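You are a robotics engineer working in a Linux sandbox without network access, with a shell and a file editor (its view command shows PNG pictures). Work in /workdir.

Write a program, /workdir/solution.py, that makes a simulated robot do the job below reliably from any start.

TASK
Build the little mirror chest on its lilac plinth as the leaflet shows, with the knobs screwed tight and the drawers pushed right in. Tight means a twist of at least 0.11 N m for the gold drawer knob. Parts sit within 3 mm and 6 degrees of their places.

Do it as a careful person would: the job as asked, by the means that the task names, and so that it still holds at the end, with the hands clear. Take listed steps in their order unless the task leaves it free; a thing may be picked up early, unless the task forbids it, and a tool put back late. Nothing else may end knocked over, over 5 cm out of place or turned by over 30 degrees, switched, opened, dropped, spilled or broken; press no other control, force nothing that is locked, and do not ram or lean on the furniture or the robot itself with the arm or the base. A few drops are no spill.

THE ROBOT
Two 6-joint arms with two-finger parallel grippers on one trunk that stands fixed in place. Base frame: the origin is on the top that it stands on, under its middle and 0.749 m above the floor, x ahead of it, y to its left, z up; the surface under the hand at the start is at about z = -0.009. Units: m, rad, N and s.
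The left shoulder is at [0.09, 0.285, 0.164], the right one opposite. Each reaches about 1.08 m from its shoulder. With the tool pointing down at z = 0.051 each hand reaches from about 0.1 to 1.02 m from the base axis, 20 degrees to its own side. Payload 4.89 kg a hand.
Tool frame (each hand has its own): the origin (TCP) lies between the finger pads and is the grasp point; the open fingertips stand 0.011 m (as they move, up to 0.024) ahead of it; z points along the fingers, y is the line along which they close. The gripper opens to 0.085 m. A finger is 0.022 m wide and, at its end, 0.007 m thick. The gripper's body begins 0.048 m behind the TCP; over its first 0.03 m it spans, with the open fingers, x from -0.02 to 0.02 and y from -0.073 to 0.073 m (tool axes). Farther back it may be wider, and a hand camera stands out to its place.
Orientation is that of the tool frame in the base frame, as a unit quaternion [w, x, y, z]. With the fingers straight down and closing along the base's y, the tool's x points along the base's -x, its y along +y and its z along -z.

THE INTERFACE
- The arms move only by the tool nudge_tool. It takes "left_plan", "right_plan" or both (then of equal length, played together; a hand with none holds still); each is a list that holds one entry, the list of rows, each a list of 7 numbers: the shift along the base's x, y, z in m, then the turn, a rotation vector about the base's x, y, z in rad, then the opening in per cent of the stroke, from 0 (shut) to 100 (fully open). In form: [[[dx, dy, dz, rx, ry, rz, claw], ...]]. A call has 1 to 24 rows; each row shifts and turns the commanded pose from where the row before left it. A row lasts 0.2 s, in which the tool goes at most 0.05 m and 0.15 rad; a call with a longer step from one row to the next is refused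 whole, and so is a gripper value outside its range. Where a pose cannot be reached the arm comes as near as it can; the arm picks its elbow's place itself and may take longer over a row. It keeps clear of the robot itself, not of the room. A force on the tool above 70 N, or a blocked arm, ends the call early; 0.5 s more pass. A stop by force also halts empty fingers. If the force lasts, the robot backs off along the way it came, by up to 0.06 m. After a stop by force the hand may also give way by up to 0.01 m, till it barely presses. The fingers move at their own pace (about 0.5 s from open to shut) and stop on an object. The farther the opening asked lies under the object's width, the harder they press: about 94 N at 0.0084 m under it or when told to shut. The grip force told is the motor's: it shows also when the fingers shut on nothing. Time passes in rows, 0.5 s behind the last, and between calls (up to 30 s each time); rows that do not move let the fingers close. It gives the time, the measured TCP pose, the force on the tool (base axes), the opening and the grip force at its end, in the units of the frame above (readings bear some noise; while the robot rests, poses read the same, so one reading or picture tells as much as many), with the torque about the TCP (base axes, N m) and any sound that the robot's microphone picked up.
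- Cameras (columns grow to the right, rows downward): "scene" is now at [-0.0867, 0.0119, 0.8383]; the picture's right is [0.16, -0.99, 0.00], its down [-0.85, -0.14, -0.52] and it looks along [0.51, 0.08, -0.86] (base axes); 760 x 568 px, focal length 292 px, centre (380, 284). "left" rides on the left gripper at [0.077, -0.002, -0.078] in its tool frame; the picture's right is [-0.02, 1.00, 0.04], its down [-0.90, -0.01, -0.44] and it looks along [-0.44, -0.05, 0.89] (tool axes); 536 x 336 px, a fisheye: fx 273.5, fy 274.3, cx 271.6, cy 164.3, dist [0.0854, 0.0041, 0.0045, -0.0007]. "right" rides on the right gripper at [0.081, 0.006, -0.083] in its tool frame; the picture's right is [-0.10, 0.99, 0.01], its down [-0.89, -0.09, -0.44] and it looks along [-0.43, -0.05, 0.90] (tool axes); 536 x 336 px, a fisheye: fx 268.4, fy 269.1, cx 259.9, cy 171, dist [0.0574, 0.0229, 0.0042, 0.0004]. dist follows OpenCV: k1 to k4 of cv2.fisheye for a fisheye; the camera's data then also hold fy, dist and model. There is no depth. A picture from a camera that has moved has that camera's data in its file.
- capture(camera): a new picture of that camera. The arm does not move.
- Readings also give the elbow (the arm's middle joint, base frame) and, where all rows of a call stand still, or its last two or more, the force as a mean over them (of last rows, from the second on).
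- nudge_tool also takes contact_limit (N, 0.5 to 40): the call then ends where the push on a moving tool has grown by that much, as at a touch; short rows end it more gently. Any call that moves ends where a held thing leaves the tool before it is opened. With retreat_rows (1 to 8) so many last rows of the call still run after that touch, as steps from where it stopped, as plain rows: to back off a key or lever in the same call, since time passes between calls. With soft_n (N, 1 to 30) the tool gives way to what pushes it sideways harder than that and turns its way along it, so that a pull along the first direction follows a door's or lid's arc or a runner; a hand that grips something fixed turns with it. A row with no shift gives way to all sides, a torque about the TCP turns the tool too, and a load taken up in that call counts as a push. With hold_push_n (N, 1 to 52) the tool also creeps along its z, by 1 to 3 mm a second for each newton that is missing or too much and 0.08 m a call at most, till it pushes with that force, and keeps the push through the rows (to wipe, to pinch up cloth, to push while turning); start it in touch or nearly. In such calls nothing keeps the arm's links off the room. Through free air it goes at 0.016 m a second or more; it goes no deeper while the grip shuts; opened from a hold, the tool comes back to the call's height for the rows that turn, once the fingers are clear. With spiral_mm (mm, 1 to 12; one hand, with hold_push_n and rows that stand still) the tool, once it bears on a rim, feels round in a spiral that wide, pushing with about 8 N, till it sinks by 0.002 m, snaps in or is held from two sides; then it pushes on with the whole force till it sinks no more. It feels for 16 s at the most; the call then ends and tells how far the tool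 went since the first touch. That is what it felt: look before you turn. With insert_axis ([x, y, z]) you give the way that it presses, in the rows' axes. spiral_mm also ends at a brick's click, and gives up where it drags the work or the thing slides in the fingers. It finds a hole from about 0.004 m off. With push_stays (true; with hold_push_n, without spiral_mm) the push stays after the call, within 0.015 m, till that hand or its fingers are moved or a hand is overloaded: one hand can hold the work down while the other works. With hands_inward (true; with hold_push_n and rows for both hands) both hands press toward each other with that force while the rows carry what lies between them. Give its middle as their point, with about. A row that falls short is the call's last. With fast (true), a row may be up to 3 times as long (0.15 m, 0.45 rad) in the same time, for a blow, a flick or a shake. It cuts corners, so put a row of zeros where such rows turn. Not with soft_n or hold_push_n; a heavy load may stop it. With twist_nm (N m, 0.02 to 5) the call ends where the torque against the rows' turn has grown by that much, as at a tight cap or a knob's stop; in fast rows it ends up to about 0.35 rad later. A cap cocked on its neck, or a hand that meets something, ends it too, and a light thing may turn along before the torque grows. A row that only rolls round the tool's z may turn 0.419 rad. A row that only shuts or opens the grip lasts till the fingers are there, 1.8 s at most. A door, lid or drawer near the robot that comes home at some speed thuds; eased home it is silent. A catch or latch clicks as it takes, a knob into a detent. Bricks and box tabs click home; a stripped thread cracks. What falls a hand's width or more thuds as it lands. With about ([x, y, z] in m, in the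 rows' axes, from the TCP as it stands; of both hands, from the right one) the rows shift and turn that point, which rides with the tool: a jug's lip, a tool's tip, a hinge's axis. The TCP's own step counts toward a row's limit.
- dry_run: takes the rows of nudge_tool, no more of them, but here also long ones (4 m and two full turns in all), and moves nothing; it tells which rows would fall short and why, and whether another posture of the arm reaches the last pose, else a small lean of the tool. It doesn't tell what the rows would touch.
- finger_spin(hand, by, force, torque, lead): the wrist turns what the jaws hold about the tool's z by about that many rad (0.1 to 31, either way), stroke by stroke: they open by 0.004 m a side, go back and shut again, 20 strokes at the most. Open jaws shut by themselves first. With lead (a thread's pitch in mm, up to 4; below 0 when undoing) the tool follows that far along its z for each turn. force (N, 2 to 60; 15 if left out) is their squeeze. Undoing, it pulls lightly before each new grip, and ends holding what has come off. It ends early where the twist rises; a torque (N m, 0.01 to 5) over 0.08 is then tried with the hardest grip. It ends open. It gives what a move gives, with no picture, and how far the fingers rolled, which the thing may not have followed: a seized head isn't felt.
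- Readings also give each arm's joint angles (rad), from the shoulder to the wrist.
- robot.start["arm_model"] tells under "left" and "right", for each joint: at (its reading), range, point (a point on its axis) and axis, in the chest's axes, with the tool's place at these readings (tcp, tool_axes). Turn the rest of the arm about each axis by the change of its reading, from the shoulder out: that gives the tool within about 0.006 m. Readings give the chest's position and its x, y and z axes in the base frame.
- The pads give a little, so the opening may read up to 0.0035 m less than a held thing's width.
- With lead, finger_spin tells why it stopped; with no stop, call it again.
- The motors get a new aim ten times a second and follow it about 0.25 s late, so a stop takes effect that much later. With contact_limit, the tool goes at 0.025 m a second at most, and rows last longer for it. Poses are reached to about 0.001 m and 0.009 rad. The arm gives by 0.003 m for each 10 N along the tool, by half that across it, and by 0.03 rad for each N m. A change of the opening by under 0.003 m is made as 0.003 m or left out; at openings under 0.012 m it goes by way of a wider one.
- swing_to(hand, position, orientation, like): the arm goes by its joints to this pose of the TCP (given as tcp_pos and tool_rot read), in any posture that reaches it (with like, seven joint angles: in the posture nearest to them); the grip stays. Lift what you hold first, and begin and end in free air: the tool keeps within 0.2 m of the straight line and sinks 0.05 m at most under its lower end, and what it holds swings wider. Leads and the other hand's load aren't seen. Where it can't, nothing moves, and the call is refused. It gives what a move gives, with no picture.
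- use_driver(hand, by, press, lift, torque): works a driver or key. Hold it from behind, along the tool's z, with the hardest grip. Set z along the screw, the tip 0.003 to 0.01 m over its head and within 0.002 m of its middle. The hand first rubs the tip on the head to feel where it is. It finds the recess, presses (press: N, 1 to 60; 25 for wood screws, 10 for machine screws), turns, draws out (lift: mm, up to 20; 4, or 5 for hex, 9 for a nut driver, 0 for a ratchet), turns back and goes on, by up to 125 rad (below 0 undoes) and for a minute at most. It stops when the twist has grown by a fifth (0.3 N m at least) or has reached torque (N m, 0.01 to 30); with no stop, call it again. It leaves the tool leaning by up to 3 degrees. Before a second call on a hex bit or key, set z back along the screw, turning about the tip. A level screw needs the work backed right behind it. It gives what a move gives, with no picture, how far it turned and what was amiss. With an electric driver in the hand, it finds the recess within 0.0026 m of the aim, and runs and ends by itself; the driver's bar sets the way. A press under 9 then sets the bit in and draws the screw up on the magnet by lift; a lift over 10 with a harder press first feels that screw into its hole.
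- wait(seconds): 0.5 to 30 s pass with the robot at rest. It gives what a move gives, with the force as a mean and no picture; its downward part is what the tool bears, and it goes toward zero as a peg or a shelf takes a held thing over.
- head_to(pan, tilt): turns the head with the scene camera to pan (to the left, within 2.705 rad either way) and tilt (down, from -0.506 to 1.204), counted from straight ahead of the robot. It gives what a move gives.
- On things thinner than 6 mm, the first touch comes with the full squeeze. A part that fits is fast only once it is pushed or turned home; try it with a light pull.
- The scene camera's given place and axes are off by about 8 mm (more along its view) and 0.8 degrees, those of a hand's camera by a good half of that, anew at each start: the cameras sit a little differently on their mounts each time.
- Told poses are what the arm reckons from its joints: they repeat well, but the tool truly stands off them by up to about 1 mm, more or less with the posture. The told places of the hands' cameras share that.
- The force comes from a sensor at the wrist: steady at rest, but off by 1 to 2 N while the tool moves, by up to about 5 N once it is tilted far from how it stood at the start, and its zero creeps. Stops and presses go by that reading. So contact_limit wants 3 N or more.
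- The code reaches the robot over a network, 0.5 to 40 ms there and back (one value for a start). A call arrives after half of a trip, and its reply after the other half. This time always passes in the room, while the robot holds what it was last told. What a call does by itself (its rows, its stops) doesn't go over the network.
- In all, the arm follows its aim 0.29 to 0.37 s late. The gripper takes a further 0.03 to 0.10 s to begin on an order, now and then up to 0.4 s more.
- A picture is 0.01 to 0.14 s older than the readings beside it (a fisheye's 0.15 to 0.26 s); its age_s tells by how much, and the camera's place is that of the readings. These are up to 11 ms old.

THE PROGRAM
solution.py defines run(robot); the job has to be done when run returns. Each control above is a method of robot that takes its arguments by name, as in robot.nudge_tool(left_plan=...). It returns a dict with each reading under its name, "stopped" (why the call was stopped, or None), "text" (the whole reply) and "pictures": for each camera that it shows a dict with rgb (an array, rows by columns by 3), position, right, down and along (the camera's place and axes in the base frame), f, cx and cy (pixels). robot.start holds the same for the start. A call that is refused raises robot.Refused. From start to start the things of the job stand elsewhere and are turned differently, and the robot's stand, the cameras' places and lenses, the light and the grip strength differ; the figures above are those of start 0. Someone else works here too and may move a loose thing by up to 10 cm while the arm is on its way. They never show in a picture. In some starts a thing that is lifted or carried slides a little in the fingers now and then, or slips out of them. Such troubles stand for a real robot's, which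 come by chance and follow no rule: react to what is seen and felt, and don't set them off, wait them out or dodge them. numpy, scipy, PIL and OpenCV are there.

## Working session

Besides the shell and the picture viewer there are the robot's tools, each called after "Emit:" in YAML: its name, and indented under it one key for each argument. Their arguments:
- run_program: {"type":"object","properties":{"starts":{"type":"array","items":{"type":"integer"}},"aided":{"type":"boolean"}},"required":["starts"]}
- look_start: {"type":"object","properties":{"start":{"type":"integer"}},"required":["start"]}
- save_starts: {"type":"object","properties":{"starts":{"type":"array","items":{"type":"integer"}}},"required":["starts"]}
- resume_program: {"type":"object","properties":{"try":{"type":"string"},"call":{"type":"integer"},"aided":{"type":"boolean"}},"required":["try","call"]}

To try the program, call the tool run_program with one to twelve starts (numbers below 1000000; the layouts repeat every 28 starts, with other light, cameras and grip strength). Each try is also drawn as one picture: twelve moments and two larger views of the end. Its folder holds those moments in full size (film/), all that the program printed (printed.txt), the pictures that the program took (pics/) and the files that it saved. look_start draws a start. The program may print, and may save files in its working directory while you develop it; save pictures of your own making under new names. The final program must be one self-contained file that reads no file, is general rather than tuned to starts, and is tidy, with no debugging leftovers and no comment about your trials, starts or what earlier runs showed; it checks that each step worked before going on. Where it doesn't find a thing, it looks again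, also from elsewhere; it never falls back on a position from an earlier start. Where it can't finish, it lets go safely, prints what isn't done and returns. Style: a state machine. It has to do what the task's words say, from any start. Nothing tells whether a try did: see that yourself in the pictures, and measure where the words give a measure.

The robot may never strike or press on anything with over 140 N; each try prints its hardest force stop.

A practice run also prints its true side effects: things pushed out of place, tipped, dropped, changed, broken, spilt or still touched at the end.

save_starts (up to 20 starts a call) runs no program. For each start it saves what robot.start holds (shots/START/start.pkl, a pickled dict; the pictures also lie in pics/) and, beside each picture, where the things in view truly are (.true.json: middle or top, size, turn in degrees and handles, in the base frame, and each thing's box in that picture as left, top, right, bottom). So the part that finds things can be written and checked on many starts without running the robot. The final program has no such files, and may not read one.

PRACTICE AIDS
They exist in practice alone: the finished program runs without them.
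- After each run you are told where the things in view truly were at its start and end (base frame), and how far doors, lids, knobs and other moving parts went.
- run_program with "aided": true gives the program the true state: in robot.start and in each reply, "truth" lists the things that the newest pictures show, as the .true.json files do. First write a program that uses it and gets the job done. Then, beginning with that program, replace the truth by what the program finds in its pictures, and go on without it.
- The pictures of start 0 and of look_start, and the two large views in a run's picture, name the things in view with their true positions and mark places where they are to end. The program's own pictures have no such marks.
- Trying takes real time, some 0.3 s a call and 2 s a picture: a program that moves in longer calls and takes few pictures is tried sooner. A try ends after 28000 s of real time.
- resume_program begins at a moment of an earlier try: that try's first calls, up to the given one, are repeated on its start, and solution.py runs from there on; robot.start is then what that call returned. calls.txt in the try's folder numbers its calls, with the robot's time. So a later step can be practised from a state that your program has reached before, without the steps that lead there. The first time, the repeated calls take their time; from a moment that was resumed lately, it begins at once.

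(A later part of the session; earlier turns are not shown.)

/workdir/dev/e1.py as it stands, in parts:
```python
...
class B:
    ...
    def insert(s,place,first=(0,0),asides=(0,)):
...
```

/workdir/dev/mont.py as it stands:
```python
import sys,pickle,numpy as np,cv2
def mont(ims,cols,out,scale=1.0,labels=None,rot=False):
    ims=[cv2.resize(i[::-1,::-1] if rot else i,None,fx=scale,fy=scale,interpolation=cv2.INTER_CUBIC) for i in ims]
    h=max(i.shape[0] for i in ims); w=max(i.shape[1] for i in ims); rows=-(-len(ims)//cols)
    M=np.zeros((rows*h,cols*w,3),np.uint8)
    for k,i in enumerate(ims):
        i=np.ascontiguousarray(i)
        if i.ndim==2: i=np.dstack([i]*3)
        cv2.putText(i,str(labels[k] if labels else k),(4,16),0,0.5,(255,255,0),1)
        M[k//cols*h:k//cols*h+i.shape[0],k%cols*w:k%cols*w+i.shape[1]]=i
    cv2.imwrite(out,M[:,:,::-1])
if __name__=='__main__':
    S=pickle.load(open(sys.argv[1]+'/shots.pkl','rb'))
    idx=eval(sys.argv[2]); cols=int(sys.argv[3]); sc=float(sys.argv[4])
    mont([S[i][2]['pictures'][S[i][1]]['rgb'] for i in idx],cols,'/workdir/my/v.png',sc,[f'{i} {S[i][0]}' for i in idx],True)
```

Emit:
run_program:
  starts: [60,61,62,65,66,68,71,72,73,75,76,77]

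```text
start 60: the program ran to its end; ended at 1884 s after 1068 calls; force stops 0; side effects: none; picture: runs/044_start60/film.png
truly, at the start (base frame, m): lilac chest plinth middle [0.312, 0.055, 0.006], turned 2.0 degrees; short chest wall middle [0.273, 0.39, 0.03], turned 65.0 degrees; short chest wall middle [0.25, 0.343, 0.03], turned 65.0 degrees; short chest wall middle [0.227, 0.295, 0.03], turned 65.0 degrees; short chest wall middle [0.205, 0.247, 0.03], turned 65.0 degrees; long chest wall middle [0.309, 0.285, 0.03], turned 65.0 degrees; lilac chest top middle [0.564, 0.354, 0.011], turned 172.0 degrees; floral chest drawer middle [0.362, -0.038, 0.036], turned -115.0 degrees; floral chest drawer middle [0.212, -0.244, 0.036], turned -108.0 degrees; floral chest drawer middle [0.271, -0.379, 0.036], turned -68.0 degrees; grooved mirror post middle [0.392, -0.226, 0.046], turned -173.0 degrees; grooved mirror post middle [0.395, -0.416, 0.046], turned 91.0 degrees; acrylic mirror pane middle [0.393, -0.321, 0.037], turned 91.0 degrees; lilac heart rail middle [0.165, -0.07, 0.018], turned -115.0 degrees; gold drawer knob middle [0.263, -0.069, 0.007], turned -76.0 degrees; gold drawer knob middle [0.293, -0.309, 0.007], turned 49.0 degrees
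truly, at the end (base frame, m): lilac chest plinth middle [0.292, 0.081, 0.006], turned 8.0 degrees; short chest wall middle [0.381, 0.09, 0.034], turned -172.0 degrees; short chest wall middle [0.322, 0.081, 0.034], turned 8.0 degrees; short chest wall middle [0.204, 0.063, 0.034], turned 9.0 degrees; short chest wall middle [0.263, 0.072, 0.034], turned 8.0 degrees; long chest wall middle [0.287, 0.118, 0.034], turned 8.0 degrees; lilac chest top middle [0.291, 0.085, 0.071], turned 8.0 degrees; floral chest drawer middle [0.536, 0.266, 0.036], turned 180.0 degrees; floral chest drawer middle [0.217, -0.26, 0.036], turned -107.0 degrees; floral chest drawer middle [0.255, -0.402, 0.036], turned 0.0 degrees; grooved mirror post middle [0.392, -0.226, 0.046], turned -173.0 degrees; grooved mirror post middle [0.395, -0.416, 0.046], turned 91.0 degrees; acrylic mirror pane middle [0.393, -0.321, 0.037], turned 91.0 degrees; lilac heart rail middle [0.079, -0.155, 0.018], turned 180.0 degrees; gold drawer knob middle [0.29, -0.19, 0.007], turned 14.0 degrees; gold drawer knob middle [0.29, -0.26, 0.007], turned -12.0 degrees
FETCH: the drawer slipped out of the fingers
DELIVER: the drawer slipped out of the fingers
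FETCH: the drawer is not between the fingers
DELIVER: the chest is not where it was
DELIVER: the chest is not where it was
DELIVER: the chest is not where it was
DELIVER: the chest is not where it was
DELIVER: the chest is not where it was
DELIVER: the chest is not where it was
DELIVER: the chest is not where it was
DELIVER: the chest is not where it was
DELIVER: the chest is not where it was
DELIVER: the chest is not where it was
DELIVER: the chest is not where it was
DELIVER: the chest is not where it was
Not done: a drawer is not fitted; a drawer is not fitted; a drawer is not fitted; a knob is not fitted; a knob is not fitted; a knob is not fitted; a post is not fitted; a post is not fitted; a pane is not fitted; a rail is not fitted.

start 61: the program ran to its end; ended at 2235 s after 1275 calls; force stops 0; side effects: none; picture: runs/044_start61/film.png
truly, at the start (base frame, m): lilac chest plinth middle [0.33, 0.055, -0.003], turned 161.0 degrees; short chest wall middle [0.21, 0.36, 0.021], turned 115.0 degrees; short chest wall middle [0.231, 0.313, 0.021], turned 115.0 degrees; short chest wall middle [0.253, 0.266, 0.021], turned 115.0 degrees; short chest wall middle [0.275, 0.219, 0.021], turned 115.0 degrees; long chest wall middle [0.311, 0.321, 0.021], turned 115.0 degrees; lilac chest top middle [0.486, 0.366, 0.002], turned -152.0 degrees; floral chest drawer middle [0.343, -0.13, 0.027], turned -68.0 degrees; floral chest drawer middle [0.333, -0.206, 0.027], turned -98.0 degrees; floral chest drawer middle [0.354, -0.309, 0.027], turned -119.0 degrees; grooved mirror post middle [0.436, -0.142, 0.036], turned -79.0 degrees; grooved mirror post middle [0.438, -0.327, 0.036], turned 95.0 degrees; acrylic mirror pane middle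 [0.437, -0.234, 0.027], turned 91.0 degrees; lilac heart rail middle [0.136, 0.167, 0.009], turned -92.0 degrees; gold drawer knob middle [0.264, -0.115, -0.002], turned 163.0 degrees; gold drawer knob middle [0.167, -0.103, -0.002], turned 136.0 degrees
truly, at the end (base frame, m): lilac chest plinth middle [0.263, -0.007, -0.003], turned 125.0 degrees; short chest wall middle [0.216, 0.067, 0.025], turned -55.0 degrees; short chest wall middle [0.25, 0.019, 0.025], turned 125.0 degrees; short chest wall middle [0.284, -0.028, 0.025], turned 125.0 degrees; long chest wall middle [0.235, -0.027, 0.025], turned -55.0 degrees; lilac chest top middle [0.263, -0.007, 0.059], turned 125.0 degrees; floral chest drawer middle [0.302, -0.05, 0.025], turned 126.0 degrees; floral chest drawer middle [0.268, -0.003, 0.025], turned 125.0 degrees; floral chest drawer middle [0.234, 0.044, 0.025], turned 125.0 degrees; grooved mirror post middle [0.278, -0.06, 0.102], turned 125.0 degrees; grooved mirror post middle [0.218, 0.024, 0.102], turned -55.0 degrees; acrylic mirror pane middle [0.248, -0.018, 0.104], turned -55.0 degrees; lilac heart rail middle [0.248, -0.019, 0.157], turned -55.0 degrees; gold drawer knob middle [0.265, 0.066, 0.025], turned 125.0 degrees; gold drawer knob middle [0.299, 0.019, 0.025], turned -55.0 degrees
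The chest is built.

start 62: the program ran to its end; ended at 2467 s after 1411 calls; force stops 0; side effects: none; picture: runs/044_start62/film.png
truly, at the start (base frame, m): lilac chest plinth middle [0.335, 0.075, 0.0], turned -59.0 degrees; short chest wall middle [0.204, 0.427, 0.025], turned 96.0 degrees; short chest wall middle [0.21, 0.373, 0.025], turned -85.0 degrees; short chest wall middle [0.216, 0.319, 0.025], turned 96.0 degrees; short chest wall middle [0.221, 0.266, 0.025], turned 96.0 degrees; long chest wall middle [0.291, 0.355, 0.025], turned 96.0 degrees; lilac chest top middle [0.44, 0.384, 0.005], turned 90.0 degrees; floral chest drawer middle [0.314, -0.083, 0.031], turned -66.0 degrees; floral chest drawer middle [0.17, -0.152, 0.031], turned -96.0 degrees; floral chest drawer middle [0.351, -0.302, 0.031], turned -152.0 degrees; grooved mirror post middle [0.392, -0.113, 0.041], turned -157.0 degrees; grooved mirror post middle [0.452, -0.297, 0.041], turned 27.0 degrees; acrylic mirror pane middle [0.422, -0.205, 0.032], turned 107.0 degrees; lilac heart rail middle [0.072, 0.155, 0.013], turned 79.0 degrees; gold drawer knob middle [0.211, 0.046, 0.001], turned -160.0 degrees; gold drawer knob middle [0.147, -0.227, 0.001], turned -69.0 degrees
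truly, at the end (base frame, m): lilac chest plinth middle [0.265, 0.15, 0.0], turned 0.0 degrees; short chest wall middle [0.295, 0.145, 0.029], turned -180.0 degrees; short chest wall middle [0.174, 0.144, 0.029], turned -180.0 degrees; long chest wall middle [0.264, 0.186, 0.029], turned -180.0 degrees; lilac chest top middle [0.265, 0.15, 0.065], turned 0.0 degrees; floral chest drawer middle [0.265, 0.143, 0.029], turned 0.0 degrees; floral chest drawer middle [0.325, 0.145, 0.029], turned 0.0 degrees; floral chest drawer middle [0.203, 0.143, 0.029], turned 1.0 degrees; grooved mirror post middle [0.211, 0.169, 0.11], turned 0.0 degrees; grooved mirror post middle [0.319, 0.169, 0.11], turned -180.0 degrees; acrylic mirror pane middle [0.265, 0.169, 0.112], turned 0.0 degrees; lilac heart rail middle [0.265, 0.169, 0.167], turned 0.0 degrees; gold drawer knob middle [0.265, 0.104, 0.029], turned 0.0 degrees; gold drawer knob middle [0.204, 0.103, 0.029], turned -179.0 degrees; gold drawer knob middle [0.325, 0.105, 0.029], turned 0.0 degrees
FETCH: the short wall is not where it was
DELIVER: the knob slipped out of the fingers
DELIVER: the knob slipped out of the fingers
The chest is built.

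start 65: the program ran to its end; ended at 2308 s after 1313 calls; force stops 0; side effects: none; picture: runs/044_start65/film.png
truly, at the start (base frame, m): lilac chest plinth middle [0.3, 0.054, 0.003], turned 64.0 degrees; short chest wall middle [0.222, 0.421, 0.027], turned 99.0 degrees; short chest wall middle [0.23, 0.369, 0.027], turned 99.0 degrees; short chest wall middle [0.238, 0.316, 0.027], turned 99.0 degrees; short chest wall middle [0.246, 0.264, 0.027], turned 99.0 degrees; long chest wall middle [0.311, 0.354, 0.027], turned 99.0 degrees; lilac chest top middle [0.518, 0.339, 0.007], turned -102.0 degrees; floral chest drawer middle [0.431, -0.003, 0.033], turned -98.0 degrees; floral chest drawer middle [0.232, -0.219, 0.033], turned 24.0 degrees; floral chest drawer middle [0.261, -0.353, 0.033], turned -80.0 degrees; grooved mirror post middle [0.471, -0.13, 0.042], turned -179.0 degrees; grooved mirror post middle [0.494, -0.317, 0.042], turned 90.0 degrees; acrylic mirror pane middle [0.482, -0.224, 0.033], turned 97.0 degrees; lilac heart rail middle [0.167, -0.078, 0.015], turned 175.0 degrees; gold drawer knob middle [0.263, -0.124, 0.004], turned 129.0 degrees; gold drawer knob middle [0.342, -0.089, 0.004], turned 31.0 degrees
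truly, at the end (base frame, m): lilac chest plinth middle [0.292, 0.112, 0.003], turned 30.0 degrees; short chest wall middle [0.372, 0.152, 0.03], turned 30.0 degrees; short chest wall middle [0.32, 0.123, 0.03], turned -151.0 degrees; short chest wall middle [0.268, 0.093, 0.03], turned 29.0 degrees; short chest wall middle [0.216, 0.064, 0.03], turned -151.0 degrees; lilac chest top middle [0.291, 0.112, 0.066], turned 30.0 degrees; floral chest drawer middle [0.295, 0.106, 0.031], turned 30.0 degrees; floral chest drawer middle [0.243, 0.077, 0.031], turned 31.0 degrees; floral chest drawer middle [0.346, 0.136, 0.031], turned 30.0 degrees; grooved mirror post middle [0.328, 0.155, 0.11], turned -150.0 degrees; grooved mirror post middle [0.236, 0.102, 0.11], turned 30.0 degrees; acrylic mirror pane middle [0.282, 0.129, 0.112], turned 30.0 degrees; lilac heart rail middle [0.282, 0.128, 0.166], turned -150.0 degrees; gold drawer knob middle [0.263, 0.043, 0.031], turned 31.0 degrees; gold drawer knob middle [0.365, 0.102, 0.031], turned -150.0 degrees; gold drawer knob middle [0.314, 0.072, 0.031], turned -150.0 degrees
DELIVER: the top slipped out of the fingers
The chest is built.

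start 66: the program ran to its end; ended at 2857 s after 1663 calls; force stops 0; side effects: none; picture: runs/044_start66/film.png
truly, at the start (base frame, m): lilac chest plinth middle [0.211, 0.093, 0.004], turned 172.0 degrees; short chest wall middle [0.246, 0.418, 0.028], turned 81.0 degrees; short chest wall middle [0.238, 0.365, 0.028], turned 81.0 degrees; short chest wall middle [0.229, 0.312, 0.028], turned 81.0 degrees; short chest wall middle [0.221, 0.259, 0.028], turned 81.0 degrees; long chest wall middle [0.311, 0.326, 0.028], turned 81.0 degrees; lilac chest top middle [0.518, 0.317, 0.008], turned -109.0 degrees; floral chest drawer middle [0.288, -0.066, 0.034], turned -113.0 degrees; floral chest drawer middle [0.285, -0.169, 0.034], turned 1.0 degrees; floral chest drawer middle [0.3, -0.245, 0.034], turned 115.0 degrees; grooved mirror post middle [0.435, -0.141, 0.044], turned 89.0 degrees; grooved mirror post middle [0.406, -0.33, 0.044], turned 73.0 degrees; acrylic mirror pane middle [0.42, -0.235, 0.035], turned 81.0 degrees; lilac heart rail middle [0.415, 0.099, 0.016], turned 165.0 degrees; gold drawer knob middle [0.199, -0.1, 0.005], turned -124.0 degrees; gold drawer knob middle [0.119, -0.201, 0.005], turned -73.0 degrees
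truly, at the end (base frame, m): lilac chest plinth middle [0.223, 0.047, 0.004], turned 126.0 degrees; short chest wall middle [0.174, 0.123, 0.032], turned -54.0 degrees; short chest wall middle [0.209, 0.074, 0.032], turned -54.0 degrees; short chest wall middle [0.245, 0.026, 0.032], turned -54.0 degrees; short chest wall middle [0.28, -0.023, 0.032], turned 126.0 degrees; long chest wall middle [0.194, 0.026, 0.032], turned 126.0 degrees; lilac chest top middle [0.223, 0.047, 0.068], turned 126.0 degrees; floral chest drawer middle [0.263, 0.002, 0.032], turned 126.0 degrees; floral chest drawer middle [0.193, 0.098, 0.032], turned 126.0 degrees; floral chest drawer middle [0.228, 0.051, 0.032], turned 126.0 degrees; grooved mirror post middle [0.24, -0.007, 0.112], turned 126.0 degrees; grooved mirror post middle [0.177, 0.079, 0.112], turned -54.0 degrees; acrylic mirror pane middle [0.208, 0.036, 0.114], turned -54.0 degrees; lilac heart rail middle [0.208, 0.036, 0.168], turned 126.0 degrees; gold drawer knob middle [0.295, 0.025, 0.032], turned 126.0 degrees; gold drawer knob middle [0.225, 0.121, 0.032], turned 126.0 degrees
DELIVER: the right arm fell short of its aim
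FETCH: the knob is not where it was
The chest is built.

start 68: the program ran to its end; ended at 1768 s after 1017 calls; force stops 0; side effects: none; picture: runs/044_start68/film.png
truly, at the start (base frame, m): lilac chest plinth middle [0.339, 0.078, 0.002], turned 143.0 degrees; short chest wall middle [0.234, 0.44, 0.028], turned 90.0 degrees; short chest wall middle [0.234, 0.383, 0.028], turned 90.0 degrees; short chest wall middle [0.234, 0.327, 0.028], turned 90.0 degrees; short chest wall middle [0.235, 0.27, 0.028], turned 90.0 degrees; long chest wall middle [0.317, 0.355, 0.028], turned 90.0 degrees; lilac chest top middle [0.496, 0.355, 0.007], turned 131.0 degrees; floral chest drawer middle [0.251, -0.082, 0.034], turned -35.0 degrees; floral chest drawer middle [0.147, -0.213, 0.034], turned 144.0 degrees; floral chest drawer middle [0.189, -0.351, 0.034], turned -157.0 degrees; grooved mirror post middle [0.403, -0.143, 0.045], turned 100.0 degrees; grooved mirror post middle [0.437, -0.342, 0.045], turned 18.0 degrees; acrylic mirror pane middle [0.42, -0.242, 0.035], turned 100.0 degrees; lilac heart rail middle [0.13, -0.034, 0.015], turned -74.0 degrees; gold drawer knob middle [0.34, -0.157, 0.003], turned -70.0 degrees; gold drawer knob middle [0.238, -0.148, 0.003], turned -86.0 degrees
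truly, at the end (base frame, m): lilac chest plinth middle [0.295, 0.11, 0.002], turned -2.0 degrees; short chest wall middle [0.263, 0.107, 0.032], turned -2.0 degrees; short chest wall middle [0.199, 0.109, 0.032], turned 178.0 degrees; lilac chest top middle [0.295, 0.111, 0.07], turned -2.0 degrees; floral chest drawer middle [0.23, 0.106, 0.032], turned -2.0 degrees; floral chest drawer middle [0.358, 0.102, 0.032], turned -2.0 degrees; floral chest drawer middle [0.294, 0.105, 0.032], turned -2.0 degrees; grooved mirror post middle [0.403, -0.143, 0.045], turned 100.0 degrees; grooved mirror post middle [0.437, -0.342, 0.045], turned 18.0 degrees; acrylic mirror pane middle [0.42, -0.242, 0.035], turned 100.0 degrees; lilac heart rail middle [0.114, -0.154, 0.015], turned -72.0 degrees; gold drawer knob middle [0.293, 0.063, 0.032], turned 178.0 degrees; gold drawer knob middle [0.233, -0.143, 0.003], turned -92.0 degrees; gold drawer knob middle [0.229, 0.065, 0.032], turned 178.0 degrees
DELIVER: the drawer slipped out of the fingers
FETCH: the drawer is not between the fingers
CHOOSE: there is no way to fit the knob
CHOOSE: there is no way to fit the knob
CHOOSE: there is no way to fit the knob
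CHOOSE: there is no way to fit the knob
CHOOSE: there is no way to fit the knob
CHOOSE: there is no way to fit the knob
CHOOSE: there is no way to fit the knob
CHOOSE: there is no way to fit the knob
CHOOSE: there is no way to fit the knob
CHOOSE: there is no way to fit the knob
CHOOSE: there is no way to fit the knob
CHOOSE: there is no way to fit the knob
CHOOSE: there is no way to fit the knob
CHOOSE: there is no way to fit the knob
CHOOSE: there is no way to fit the knob
Not done: a knob is not fitted; a post is not fitted; a post is not fitted; a pane is not fitted; a rail is not fitted.

start 71: the program ran to its end; ended at 2059 s after 1215 calls; force stops 0; side effects: none; picture: runs/044_start71/film.png
truly, at the start (base frame, m): lilac chest plinth middle [0.366, 0.043, 0.0], turned 63.0 degrees; short chest wall middle [0.321, 0.408, 0.023], turned 65.0 degrees; short chest wall middle [0.3, 0.361, 0.023], turned 65.0 degrees; short chest wall middle [0.278, 0.314, 0.023], turned 65.0 degrees; short chest wall middle [0.257, 0.266, 0.023], turned 65.0 degrees; long chest wall middle [0.358, 0.305, 0.023], turned 65.0 degrees; lilac chest top middle [0.542, 0.365, 0.004], turned -95.0 degrees; floral chest drawer middle [0.329, -0.111, 0.029], turned -79.0 degrees; floral chest drawer middle [0.346, -0.252, 0.029], turned -2.0 degrees; floral chest drawer middle [0.245, -0.293, 0.029], turned -47.0 degrees; grooved mirror post middle [0.453, -0.207, 0.039], turned -81.0 degrees; grooved mirror post middle [0.452, -0.392, 0.039], turned -10.0 degrees; acrylic mirror pane middle [0.452, -0.3, 0.03], turned 91.0 degrees; lilac heart rail middle [0.481, -0.027, 0.011], turned 81.0 degrees; gold drawer knob middle [0.222, -0.131, 0.0],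 turned 143.0 degrees; gold drawer knob middle [0.179, -0.118, 0.0], turned 101.0 degrees
truly, at the end (base frame, m): lilac chest plinth middle [0.294, 0.113, 0.0], turned -1.0 degrees; short chest wall middle [0.206, 0.11, 0.027], turned -1.0 degrees; long chest wall middle [0.294, 0.148, 0.027], turned -1.0 degrees; lilac chest top middle [0.294, 0.113, 0.061], turned -1.0 degrees; floral chest drawer middle [0.235, 0.108, 0.027], turned -1.0 degrees; floral chest drawer middle [0.294, 0.107, 0.027], turned -1.0 degrees; floral chest drawer middle [0.352, 0.106, 0.027], turned -1.0 degrees; grooved mirror post middle [0.242, 0.133, 0.105], turned -1.0 degrees; grooved mirror post middle [0.346, 0.131, 0.105], turned 179.0 degrees; acrylic mirror pane middle [0.294, 0.132, 0.106], turned -1.0 degrees; lilac heart rail middle [0.294, 0.132, 0.159], turned 179.0 degrees; gold drawer knob middle [0.235, 0.07, 0.027], turned 180.0 degrees; gold drawer knob middle [0.293, 0.069, 0.027], turned -1.0 degrees; gold drawer knob middle [0.351, 0.068, 0.027], turned 179.0 degrees
FETCH: the top is not between the fingers
The chest is built.

start 72: the program ran to its end; ended at 3966 s after 2311 calls; force stops 0; side effects: none; picture: runs/044_start72/film.png
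truly, at the start (base frame, m): lilac chest plinth middle [0.323, 0.046, 0.001], turned 109.0 degrees; short chest wall middle [0.282, 0.434, 0.025], turned 97.0 degrees; short chest wall middle [0.289, 0.382, 0.025], turned 96.0 degrees; short chest wall middle [0.295, 0.33, 0.025], turned 97.0 degrees; short chest wall middle [0.301, 0.279, 0.025], turned 97.0 degrees; long chest wall middle [0.368, 0.366, 0.025], turned 97.0 degrees; lilac chest top middle [0.576, 0.299, 0.006], turned -170.0 degrees; floral chest drawer middle [0.363, -0.117, 0.031], turned -106.0 degrees; floral chest drawer middle [0.344, -0.281, 0.031], turned -102.0 degrees; floral chest drawer middle [0.334, -0.379, 0.031], turned -94.0 degrees; grooved mirror post middle [0.405, -0.218, 0.041], turned 106.0 degrees; grooved mirror post middle [0.455, -0.397, 0.041], turned -155.0 degrees; acrylic mirror pane middle [0.43, -0.307, 0.032], turned 106.0 degrees; lilac heart rail middle [0.452, 0.071, 0.013], turned -99.0 degrees; gold drawer knob middle [0.108, -0.069, 0.002], turned -160.0 degrees; gold drawer knob middle [0.327, -0.198, 0.002], turned -97.0 degrees
truly, at the end (base frame, m): lilac chest plinth middle [0.229, 0.076, 0.001], turned 90.0 degrees; short chest wall middle [0.233, 0.164, 0.029], turned 90.0 degrees; short chest wall middle [0.234, 0.105, 0.029], turned -90.0 degrees; short chest wall middle [0.234, 0.046, 0.029], turned 90.0 degrees; short chest wall middle [0.234, -0.012, 0.029], turned -90.0 degrees; long chest wall middle [0.194, 0.076, 0.029], turned 90.0 degrees; lilac chest top middle [0.229, 0.076, 0.064], turned 90.0 degrees; floral chest drawer middle [0.235, 0.017, 0.029], turned 90.0 degrees; floral chest drawer middle [0.235, 0.076, 0.029], turned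 90.0 degrees; floral chest drawer middle [0.234, 0.135, 0.029], turned 90.0 degrees; grooved mirror post middle [0.211, 0.024, 0.107], turned 90.0 degrees; grooved mirror post middle [0.211, 0.128, 0.107], turned -90.0 degrees; acrylic mirror pane middle [0.211, 0.076, 0.109], turned -90.0 degrees; lilac heart rail middle [0.211, 0.076, 0.163], turned 90.0 degrees; gold drawer knob middle [0.273, 0.135, 0.029], turned 90.0 degrees; gold drawer knob middle [0.273, 0.017, 0.029], turned 90.0 degrees
DELIVER: the short wall slipped out of the fingers
The chest is built.

start 73: the program ran to its end; ended at 2042 s after 1168 calls; force stops 0; side effects: none; picture: runs/044_start73/film.png
truly, at the start (base frame, m): lilac chest plinth middle [0.267, 0.07, -0.001], turned -88.0 degrees; short chest wall middle [0.208, 0.437, 0.025], turned 104.0 degrees; short chest wall middle [0.222, 0.381, 0.025], turned 104.0 degrees; short chest wall middle [0.236, 0.325, 0.025], turned 104.0 degrees; short chest wall middle [0.25, 0.269, 0.025], turned 104.0 degrees; long chest wall middle [0.311, 0.373, 0.025], turned 104.0 degrees; lilac chest top middle [0.448, 0.466, 0.004], turned -41.0 degrees; floral chest drawer middle [0.322, -0.088, 0.032], turned -90.0 degrees; floral chest drawer middle [0.355, -0.207, 0.032], turned -63.0 degrees; floral chest drawer middle [0.317, -0.321, 0.032], turned 25.0 degrees; grooved mirror post middle [0.441, -0.093, 0.043], turned 103.0 degrees; grooved mirror post middle [0.489, -0.293, 0.043], turned -159.0 degrees; acrylic mirror pane middle [0.465, -0.193, 0.033], turned 103.0 degrees; lilac heart rail middle [0.403, 0.017, 0.012], turned -105.0 degrees; gold drawer knob middle [0.19, -0.111, 0.0], turned 59.0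 degrees; gold drawer knob middle [0.142, -0.121, 0.0], turned -69.0 degrees
truly, at the end (base frame, m): lilac chest plinth middle [0.201, 0.109, -0.001], turned 16.0 degrees; short chest wall middle [0.296, 0.131, 0.029], turned 16.0 degrees; short chest wall middle [0.233, 0.113, 0.029], turned -164.0 degrees; short chest wall middle [0.171, 0.096, 0.029], turned -164.0 degrees; short chest wall middle [0.109, 0.078, 0.029], turned -164.0 degrees; lilac chest top middle [0.201, 0.11, 0.068], turned 16.0 degrees; floral chest drawer middle [0.203, 0.104, 0.03], turned 16.0 degrees; floral chest drawer middle [0.265, 0.12, 0.03], turned 15.0 degrees; floral chest drawer middle [0.14, 0.086, 0.03], turned 16.0 degrees; grooved mirror post middle [0.251, 0.145, 0.116], turned -164.0 degrees; grooved mirror post middle [0.139, 0.114, 0.116], turned 16.0 degrees; acrylic mirror pane middle [0.195, 0.129, 0.118], turned 15.0 degrees; lilac heart rail middle [0.195, 0.129, 0.177], turned 16.0 degrees; gold drawer knob middle [0.152, 0.045, 0.03], turned 16.0 degrees; gold drawer knob middle [0.215, 0.063, 0.03], turned -164.0 degrees; gold drawer knob middle [0.276, 0.08, 0.03], turned 15.0 degrees
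DELIVER: the rail slipped out of the fingers
The chest is built.

start 75: the program ran to its end; ended at 1641 s after 921 calls; force stops 0; side effects: none; picture: runs/044_start75/film.png
truly, at the start (base frame, m): lilac chest plinth middle [0.369, 0.023, 0.004], turned -161.0 degrees; short chest wall middle [0.251, 0.359, 0.03], turned 97.0 degrees; short chest wall middle [0.258, 0.305, 0.03], turned 97.0 degrees; short chest wall middle [0.265, 0.25, 0.03], turned 97.0 degrees; short chest wall middle [0.271, 0.195, 0.03], turned -84.0 degrees; long chest wall middle [0.342, 0.287, 0.03], turned 97.0 degrees; lilac chest top middle [0.477, 0.263, 0.009], turned -57.0 degrees; floral chest drawer middle [0.28, -0.142, 0.036], turned -94.0 degrees; floral chest drawer middle [0.263, -0.274, 0.036], turned -142.0 degrees; floral chest drawer middle [0.251, -0.392, 0.036], turned -152.0 degrees; grooved mirror post middle [0.446, -0.197, 0.046], turned -19.0 degrees; grooved mirror post middle [0.407, -0.391, 0.046], turned 176.0 degrees; acrylic mirror pane middle [0.427, -0.294, 0.036], turned 79.0 degrees; lilac heart rail middle [0.157, 0.036, 0.017], turned 44.0 degrees; gold drawer knob middle [0.149, -0.101, 0.005], turned -68.0 degrees; gold drawer knob middle [0.192, -0.222, 0.005], turned -1.0 degrees
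truly, at the end (base frame, m): lilac chest plinth middle [0.228, -0.074, 0.004], turned 138.0 degrees; short chest wall middle [0.162, -0.008, 0.033], turned 138.0 degrees; short chest wall middle [0.208, -0.05, 0.033], turned -42.0 degrees; short chest wall middle [0.254, -0.092, 0.033], turned 138.0 degrees; short chest wall middle [0.301, -0.133, 0.033], turned -42.0 degrees; long chest wall middle [0.203, -0.102, 0.033], turned -42.0 degrees; lilac chest top middle [0.228, -0.075, 0.071], turned 138.0 degrees; floral chest drawer middle [0.232, -0.07, 0.034], turned 138.0 degrees; floral chest drawer middle [0.278, -0.111, 0.034], turned 138.0 degrees; floral chest drawer middle [0.186, -0.028, 0.034], turned 138.0 degrees; grooved mirror post middle [0.446, -0.197, 0.046], turned -19.0 degrees; grooved mirror post middle [0.407, -0.391, 0.046], turned 176.0 degrees; acrylic mirror pane middle [0.427, -0.294, 0.036], turned 79.0 degrees; lilac heart rail middle [0.08, 0.16, 0.017], turned 180.0 degrees; gold drawer knob middle [0.149, -0.101, 0.005], turned -68.0 degrees; gold drawer knob middle [0.306, -0.081, 0.034], turned 138.0 degrees
CHOOSE: there is no way to fit the knob
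CHOOSE: there is no way to fit the knob
CHOOSE: there is no way to fit the knob
CHOOSE: there is no way to fit the knob
CHOOSE: there is no way to fit the knob
CHOOSE: there is no way to fit the knob
CHOOSE: there is no way to fit the knob
CHOOSE: there is no way to fit the knob
CHOOSE: there is no way to fit the knob
CHOOSE: there is no way to fit the knob
CHOOSE: there is no way to fit the knob
CHOOSE: there is no way to fit the knob
CHOOSE: there is no way to fit the knob
CHOOSE: there is no way to fit the knob
CHOOSE: there is no way to fit the knob
Not done: a knob is not fitted; a post is not fitted; a post is not fitted; a pane is not fitted; a rail is not fitted.

start 76: the program ran to its end; ended at 2451 s after 1514 calls; force stops 0; side effects: none; picture: runs/044_start76/film.png
truly, at the start (base frame, m): lilac chest plinth middle [0.3, 0.093, 0.003], turned 99.0 degrees; short chest wall middle [0.266, 0.431, 0.027], turned 76.0 degrees; short chest wall middle [0.253, 0.38, 0.027], turned 76.0 degrees; short chest wall middle [0.24, 0.33, 0.027], turned 76.0 degrees; short chest wall middle [0.227, 0.279, 0.027], turned 76.0 degrees; long chest wall middle [0.321, 0.336, 0.027], turned 76.0 degrees; lilac chest top middle [0.487, 0.326, 0.008], turned 154.0 degrees; floral chest drawer middle [0.375, -0.058, 0.033], turned 157.0 degrees; floral chest drawer middle [0.228, -0.209, 0.033], turned -91.0 degrees; floral chest drawer middle [0.324, -0.285, 0.033], turned 169.0 degrees; grooved mirror post middle [0.433, -0.135, 0.043], turned -175.0 degrees; grooved mirror post middle [0.434, -0.322, 0.043], turned 100.0 degrees; acrylic mirror pane middle [0.433, -0.229, 0.034], turned 90.0 degrees; lilac heart rail middle [0.396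, 0.088, 0.015], turned -93.0 degrees; gold drawer knob middle [0.142, -0.027, 0.004], turned 165.0 degrees; gold drawer knob middle [0.114, -0.202, 0.004], turned 57.0 degrees
truly, at the end (base frame, m): lilac chest plinth middle [0.196, 0.045, 0.003], turned 106.0 degrees; short chest wall middle [0.176, 0.131, 0.031], turned 106.0 degrees; short chest wall middle [0.192, 0.074, 0.031], turned -74.0 degrees; short chest wall middle [0.209, 0.018, 0.031], turned 106.0 degrees; short chest wall middle [0.225, -0.039, 0.031], turned -74.0 degrees; long chest wall middle [0.162, 0.035, 0.031], turned 106.0 degrees; lilac chest top middle [0.196, 0.045, 0.066], turned 106.0 degrees; floral chest drawer middle [0.218, -0.01, 0.031], turned 106.0 degrees; floral chest drawer middle [0.202, 0.047, 0.031], turned 106.0 degrees; floral chest drawer middle [0.185, 0.103, 0.031], turned 106.0 degrees; grooved mirror post middle [0.192, -0.011, 0.11], turned 106.0 degrees; grooved mirror post middle [0.163, 0.09, 0.11], turned -74.0 degrees; acrylic mirror pane middle [0.178, 0.04, 0.111], turned -74.0 degrees; lilac heart rail middle [0.178, 0.039, 0.165], turned -74.0 degrees; gold drawer knob middle [0.255, 0.0, 0.031], turned 106.0 degrees; gold drawer knob middle [0.239, 0.057, 0.031], turned 106.0 degrees
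The chest is built.

start 77: the program ran to its end; ended at 2792 s after 1582 calls; force stops 0; side effects: none; picture: runs/044_start77/film.png
truly, at the start (base frame, m): lilac chest plinth middle [0.263, 0.006, 0.0], turned 18.0 degrees; short chest wall middle [0.152, 0.312, 0.025], turned 96.0 degrees; short chest wall middle [0.157, 0.26, 0.025], turned 96.0 degrees; short chest wall middle [0.162, 0.207, 0.025], turned 96.0 degrees; short chest wall middle [0.167, 0.154, 0.025], turned 96.0 degrees; long chest wall middle [0.236, 0.241, 0.025], turned 96.0 degrees; lilac chest top middle [0.469, 0.305, 0.005], turned -107.0 degrees; floral chest drawer middle [0.238, -0.093, 0.031], turned 2.0 degrees; floral chest drawer middle [0.367, -0.28, 0.031], turned -57.0 degrees; floral chest drawer middle [0.349, -0.438, 0.031], turned -18.0 degrees; grooved mirror post middle [0.42, -0.128, 0.04], turned 113.0 degrees; grooved mirror post middle [0.472, -0.31, 0.04], turned 112.0 degrees; acrylic mirror pane middle [0.446, -0.219, 0.031], turned 106.0 degrees; lilac heart rail middle [0.414, -0.007, 0.013], turned -76.0 degrees; gold drawer knob middle [0.305, -0.183, 0.001], turned -94.0 degrees; gold drawer knob middle [0.139, -0.172, 0.001], turned -72.0 degrees
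truly, at the end (base frame, m): lilac chest plinth middle [0.195, -0.04, 0.0], turned 106.0 degrees; short chest wall middle [0.174, 0.048, 0.028], turned 106.0 degrees; short chest wall middle [0.191, -0.01, 0.028], turned 106.0 degrees; short chest wall middle [0.208, -0.067, 0.028], turned 106.0 degrees; short chest wall middle [0.224, -0.124, 0.028], turned 106.0 degrees; long chest wall middle [0.16, -0.05, 0.028], turned 106.0 degrees; lilac chest top middle [0.195, -0.04, 0.064], turned 106.0 degrees; floral chest drawer middle [0.217, -0.096, 0.029], turned 106.0 degrees; floral chest drawer middle [0.201, -0.039, 0.029], turned 106.0 degrees; floral chest drawer middle [0.183, 0.02, 0.029], turned 106.0 degrees; grooved mirror post middle [0.191, -0.096, 0.108], turned 106.0 degrees; grooved mirror post middle [0.162, 0.006, 0.108], turned -74.0 degrees; acrylic mirror pane middle [0.177, -0.045, 0.11], turned 106.0 degrees; lilac heart rail middle [0.177, -0.046, 0.164], turned -74.0 degrees; gold drawer knob middle [0.221, 0.03, 0.029], turned 106.0 degrees; gold drawer knob middle [0.238, -0.028, 0.029], turned -74.0 degrees
FETCH: the top is not between the fingers
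DELIVER: the knob slipped out of the fingers
The chest is built.
```

```bash
cd /workdir; ls runs/044_start60 runs/044_start60/film; ls runs/044_start60/pics | wc -l; ls runs/044_start60/pics | grep png | tr '\n' ' ' | cut -c1-1500
```

```text
runs/044_start60:
calls.txt
film
film.png
pics
printed.txt
solution.py

runs/044_start60/film:
00_0s.png
01_51s.png
02_99s.png
03_182s.png
04_288s.png
05_442s.png
06_605s.png
07_821s.png
08_1037s.png
09_1290s.png
10_1590s.png
11_1884s.png
482
000_left.png 000_right.png 000_scene.png 006_scene.png 009_left.png 013_left.png 016_left.png 020_left.png 023_left.png 027_left.png 030_left.png 034_left.png 039_right.png 043_right.png 047_right.png 050_right.png 054_right.png 057_right.png 061_right.png 065_left.png 068_left.png 072_left.png 075_left.png 080_left.png 084_left.png 087_right.png 091_right.png 094_right.png 098_right.png 1002_left.png 1006_right.png 1014_left.png 1018_left.png 101_right.png 1021_left.png 1024_left.png 1027_left.png 1030_left.png 1034_right.png 1038_right.png 1041_right.png 1044_right.png 1054_right.png 1058_left.png 105_right.png 1062_left.png 1065_left.png 1068_left.png 1071_left.png 1074_left.png 1077_right.png 1080_left.png 1089_right.png 1092_left.png 1095_left.png 1098_left.png 1101_left.png 1104_left.png 1109_left.png 110_right.png 1121_left.png 1130_left.png 120_right.png 123_right.png 127_left.png 132_right.png 134_left.png 142_right.png 147_right.png 157_right.png 162_right.png 171_right.png 174_right.png 177_left.png 182_right.png 184_left.png 197_right.png 202_right.png 210_right.png 214_right.png 217_left.png 221_right.png 224_left.png 231_right.png 236_right.png 245_right.png 249_right.png 253_left.png 260_right.png 262_left.png 268_right.png 275_right.png 283_right.png 287_right.png 291_left.png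 297_right.png 299_left.png 305_right.png 310_left.png 320_left.png 323_left.png 327_left.png 331_right.png 337_left.png 339_right.png 350_left.png 356_left.png 359_left.png 364_right.png
```

View /workdir/runs/044_start75/film.png

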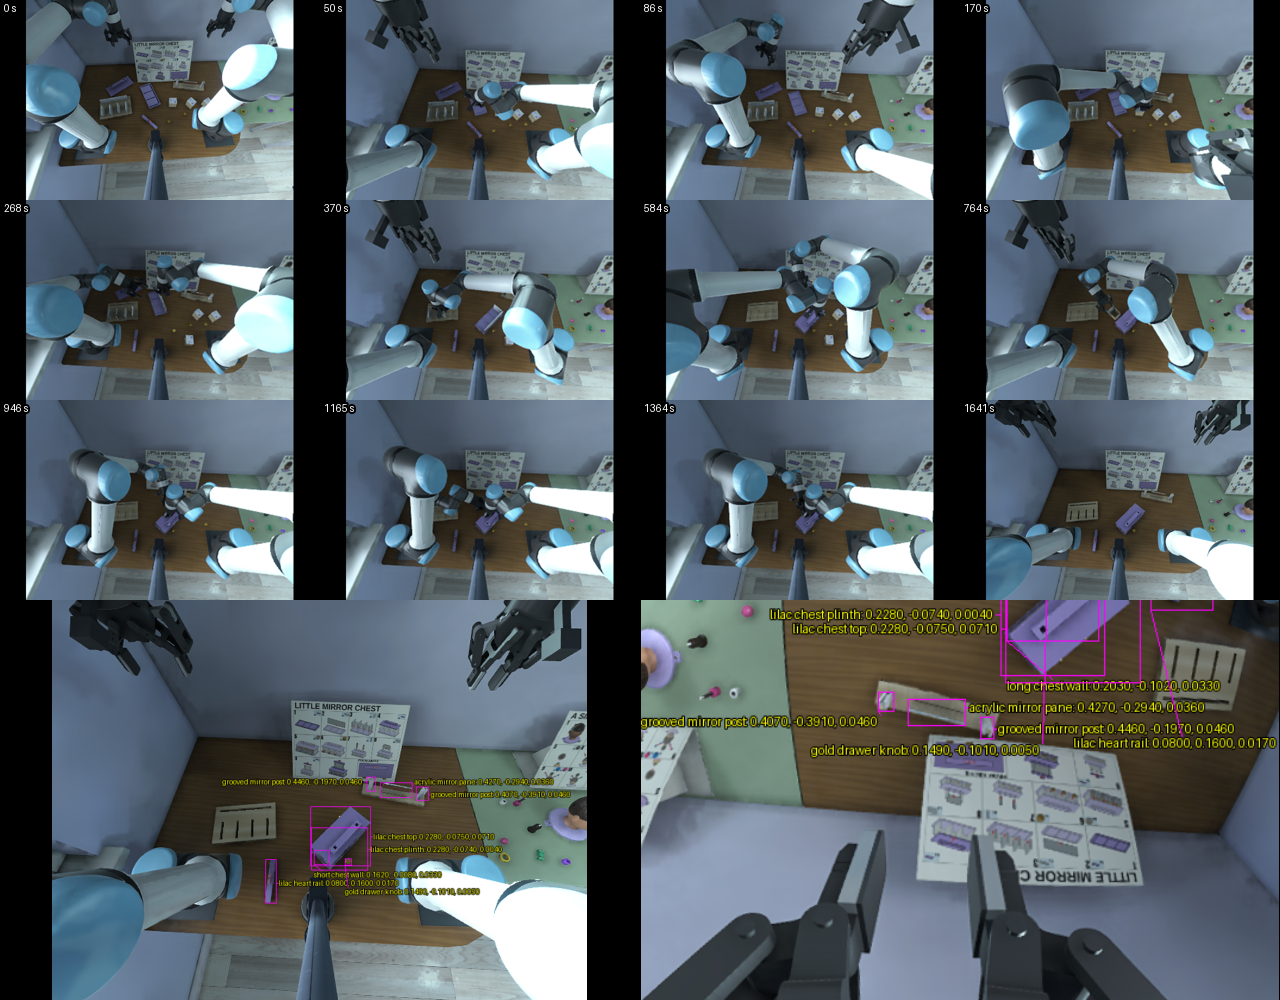

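```bash
cd /workdir; cat > dev/pics.py <<'E'
import sys,glob,cv2,re; sys.path.insert(0,'/workdir/dev')
from mont import mont
F=sorted(glob.glob(f'/workdir/runs/{sys.argv[1]}/pics/*.png'),key=lambda f:int(f.split('/')[-1].split('_')[0]))
F=[f for f in F if int(sys.argv[2])<=int(f.split('/')[-1].split('_')[0])<=int(sys.argv[3])][::int(sys.argv[4])]
mont([cv2.imread(f)[...,::-1].copy() for f in F],int(sys.argv[5]),'/workdir/my/v.png',float(sys.argv[6]),[f.split('/')[-1][:-4] for f in F],True)
E
python3 dev/pics.py 044_start60 350 560 1 8 0.44
```

```text
(no output)
```

View /workdir/my/v.png

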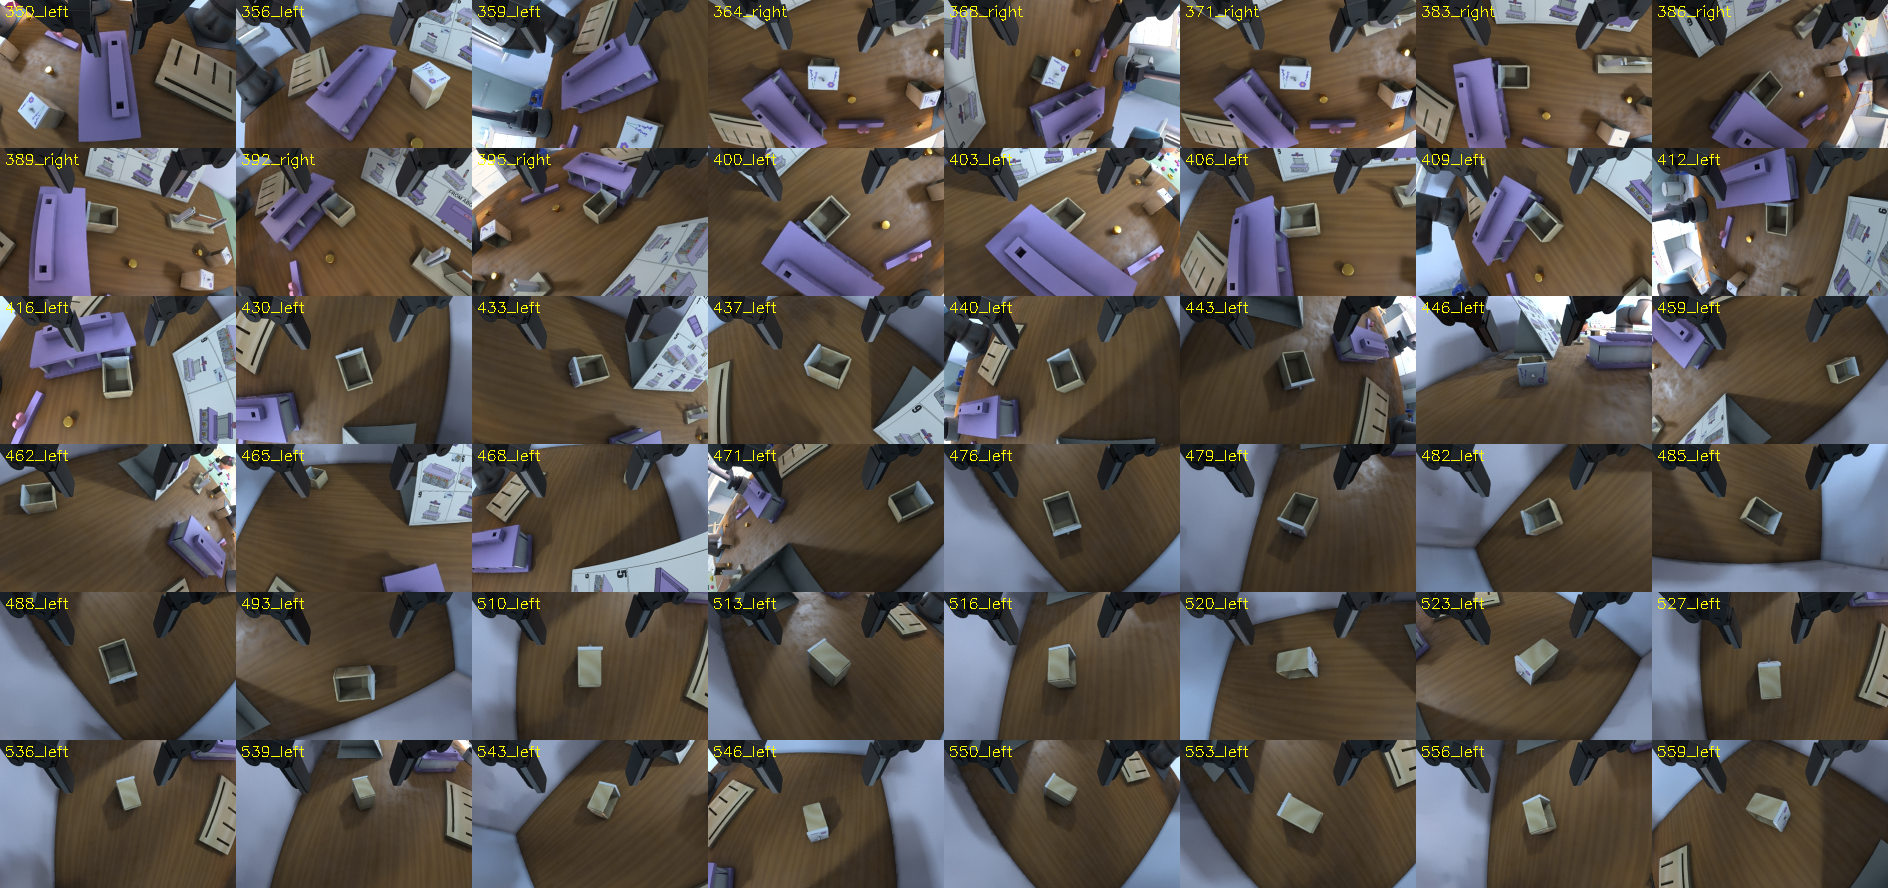

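```bash
cd /workdir; python3 - <<'E'
import sys,glob,cv2; sys.path.insert(0,'dev')
from mont import mont
F=sorted(glob.glob('runs/044_start60/pics/*.png'),key=lambda f:int(f.split('/')[-1].split('_')[0]))
n=lambda f:int(f.split('/')[-1].split('_')[0])
print([f.split('/')[-1][:-4] for f in F if 560<n(f)<680])
G=[f for f in F if n(f) in(409,412,416,446)]+[f for f in F if 585<n(f)<680][:8]
mont([cv2.imread(f)[...,::-1].copy() for f in G],4,'my/v.png',.9,[f.split('/')[-1][:-4] for f in G],True)
E
```

```text
['562_left', '566_left', '571_left', '585_left', '588_left', '591_left', '594_left', '597_left', '602_right', '616_right', '620_right', '632_right', '635_left', '643_right', '646_left', '649_left', '652_left', '655_left', '658_left', '663_left', '673_left', '677_right']
```

View /workdir/my/v.png

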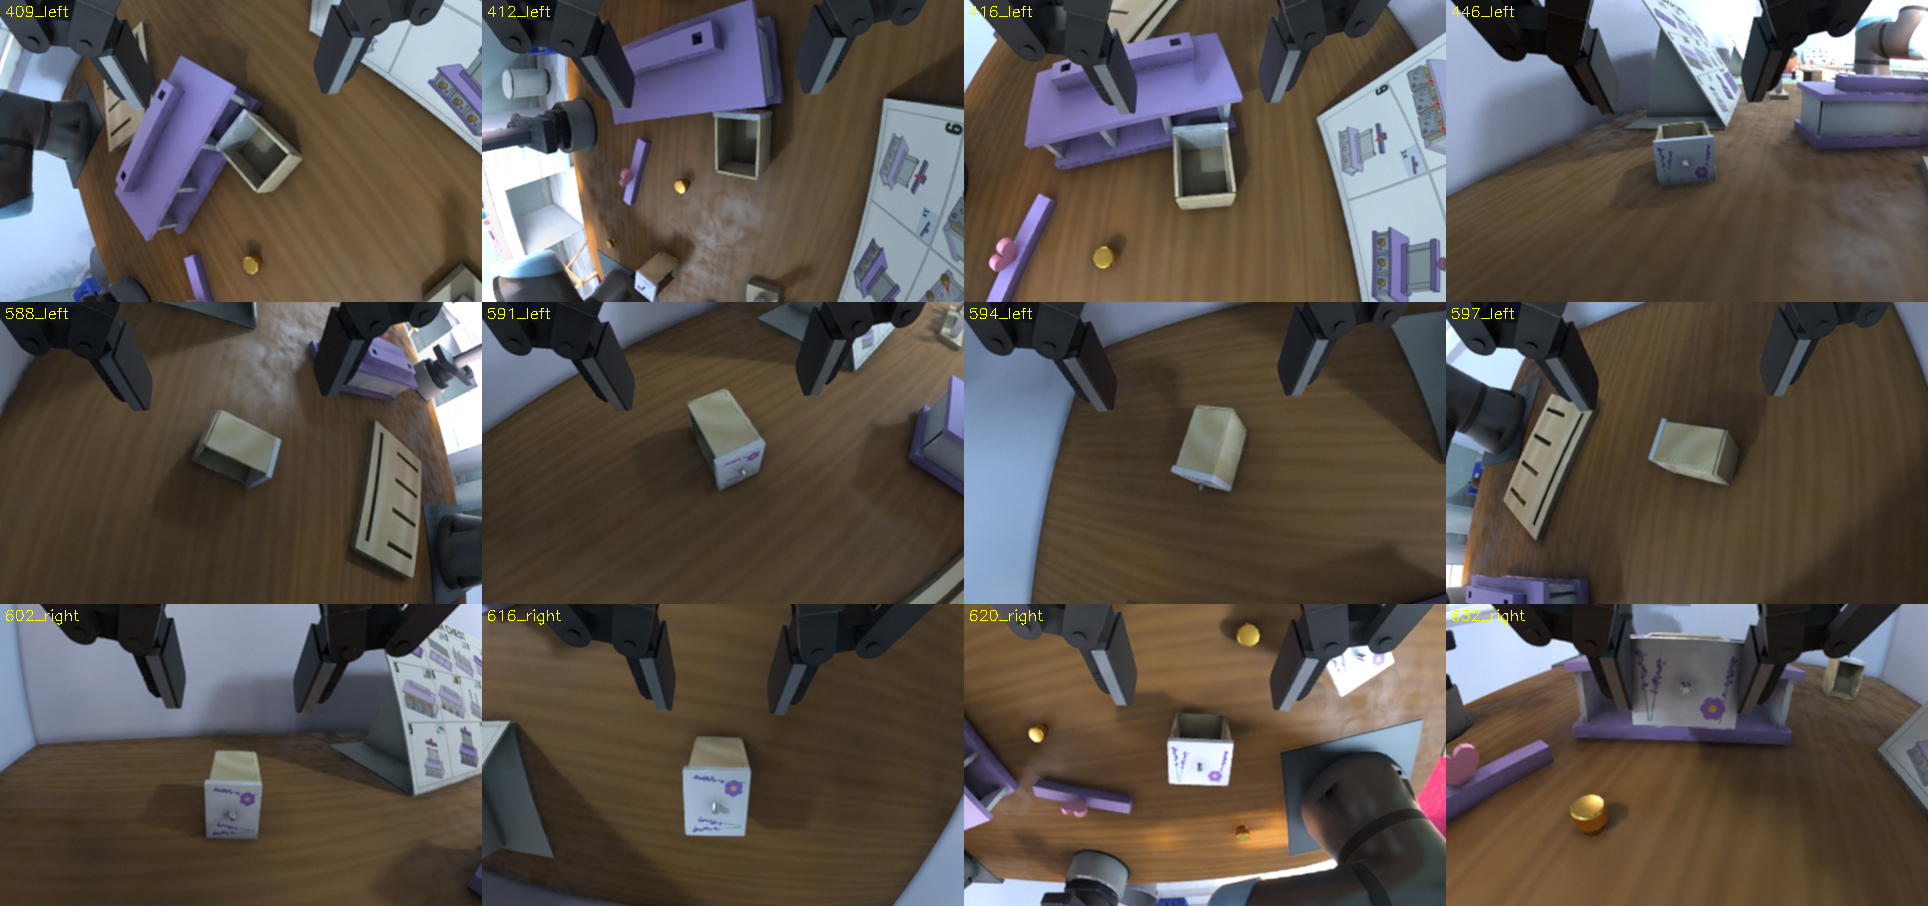

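Emit:
save_starts:
  starts: [60,68,75]

```text
shots/60: start.pkl, pics/000_scene.true.json, pics/000_right.true.json, pics/000_left.true.json
shots/68: start.pkl, pics/000_scene.true.json, pics/000_right.true.json, pics/000_left.true.json
shots/75: start.pkl, pics/000_scene.true.json, pics/000_right.true.json, pics/000_left.true.json
```

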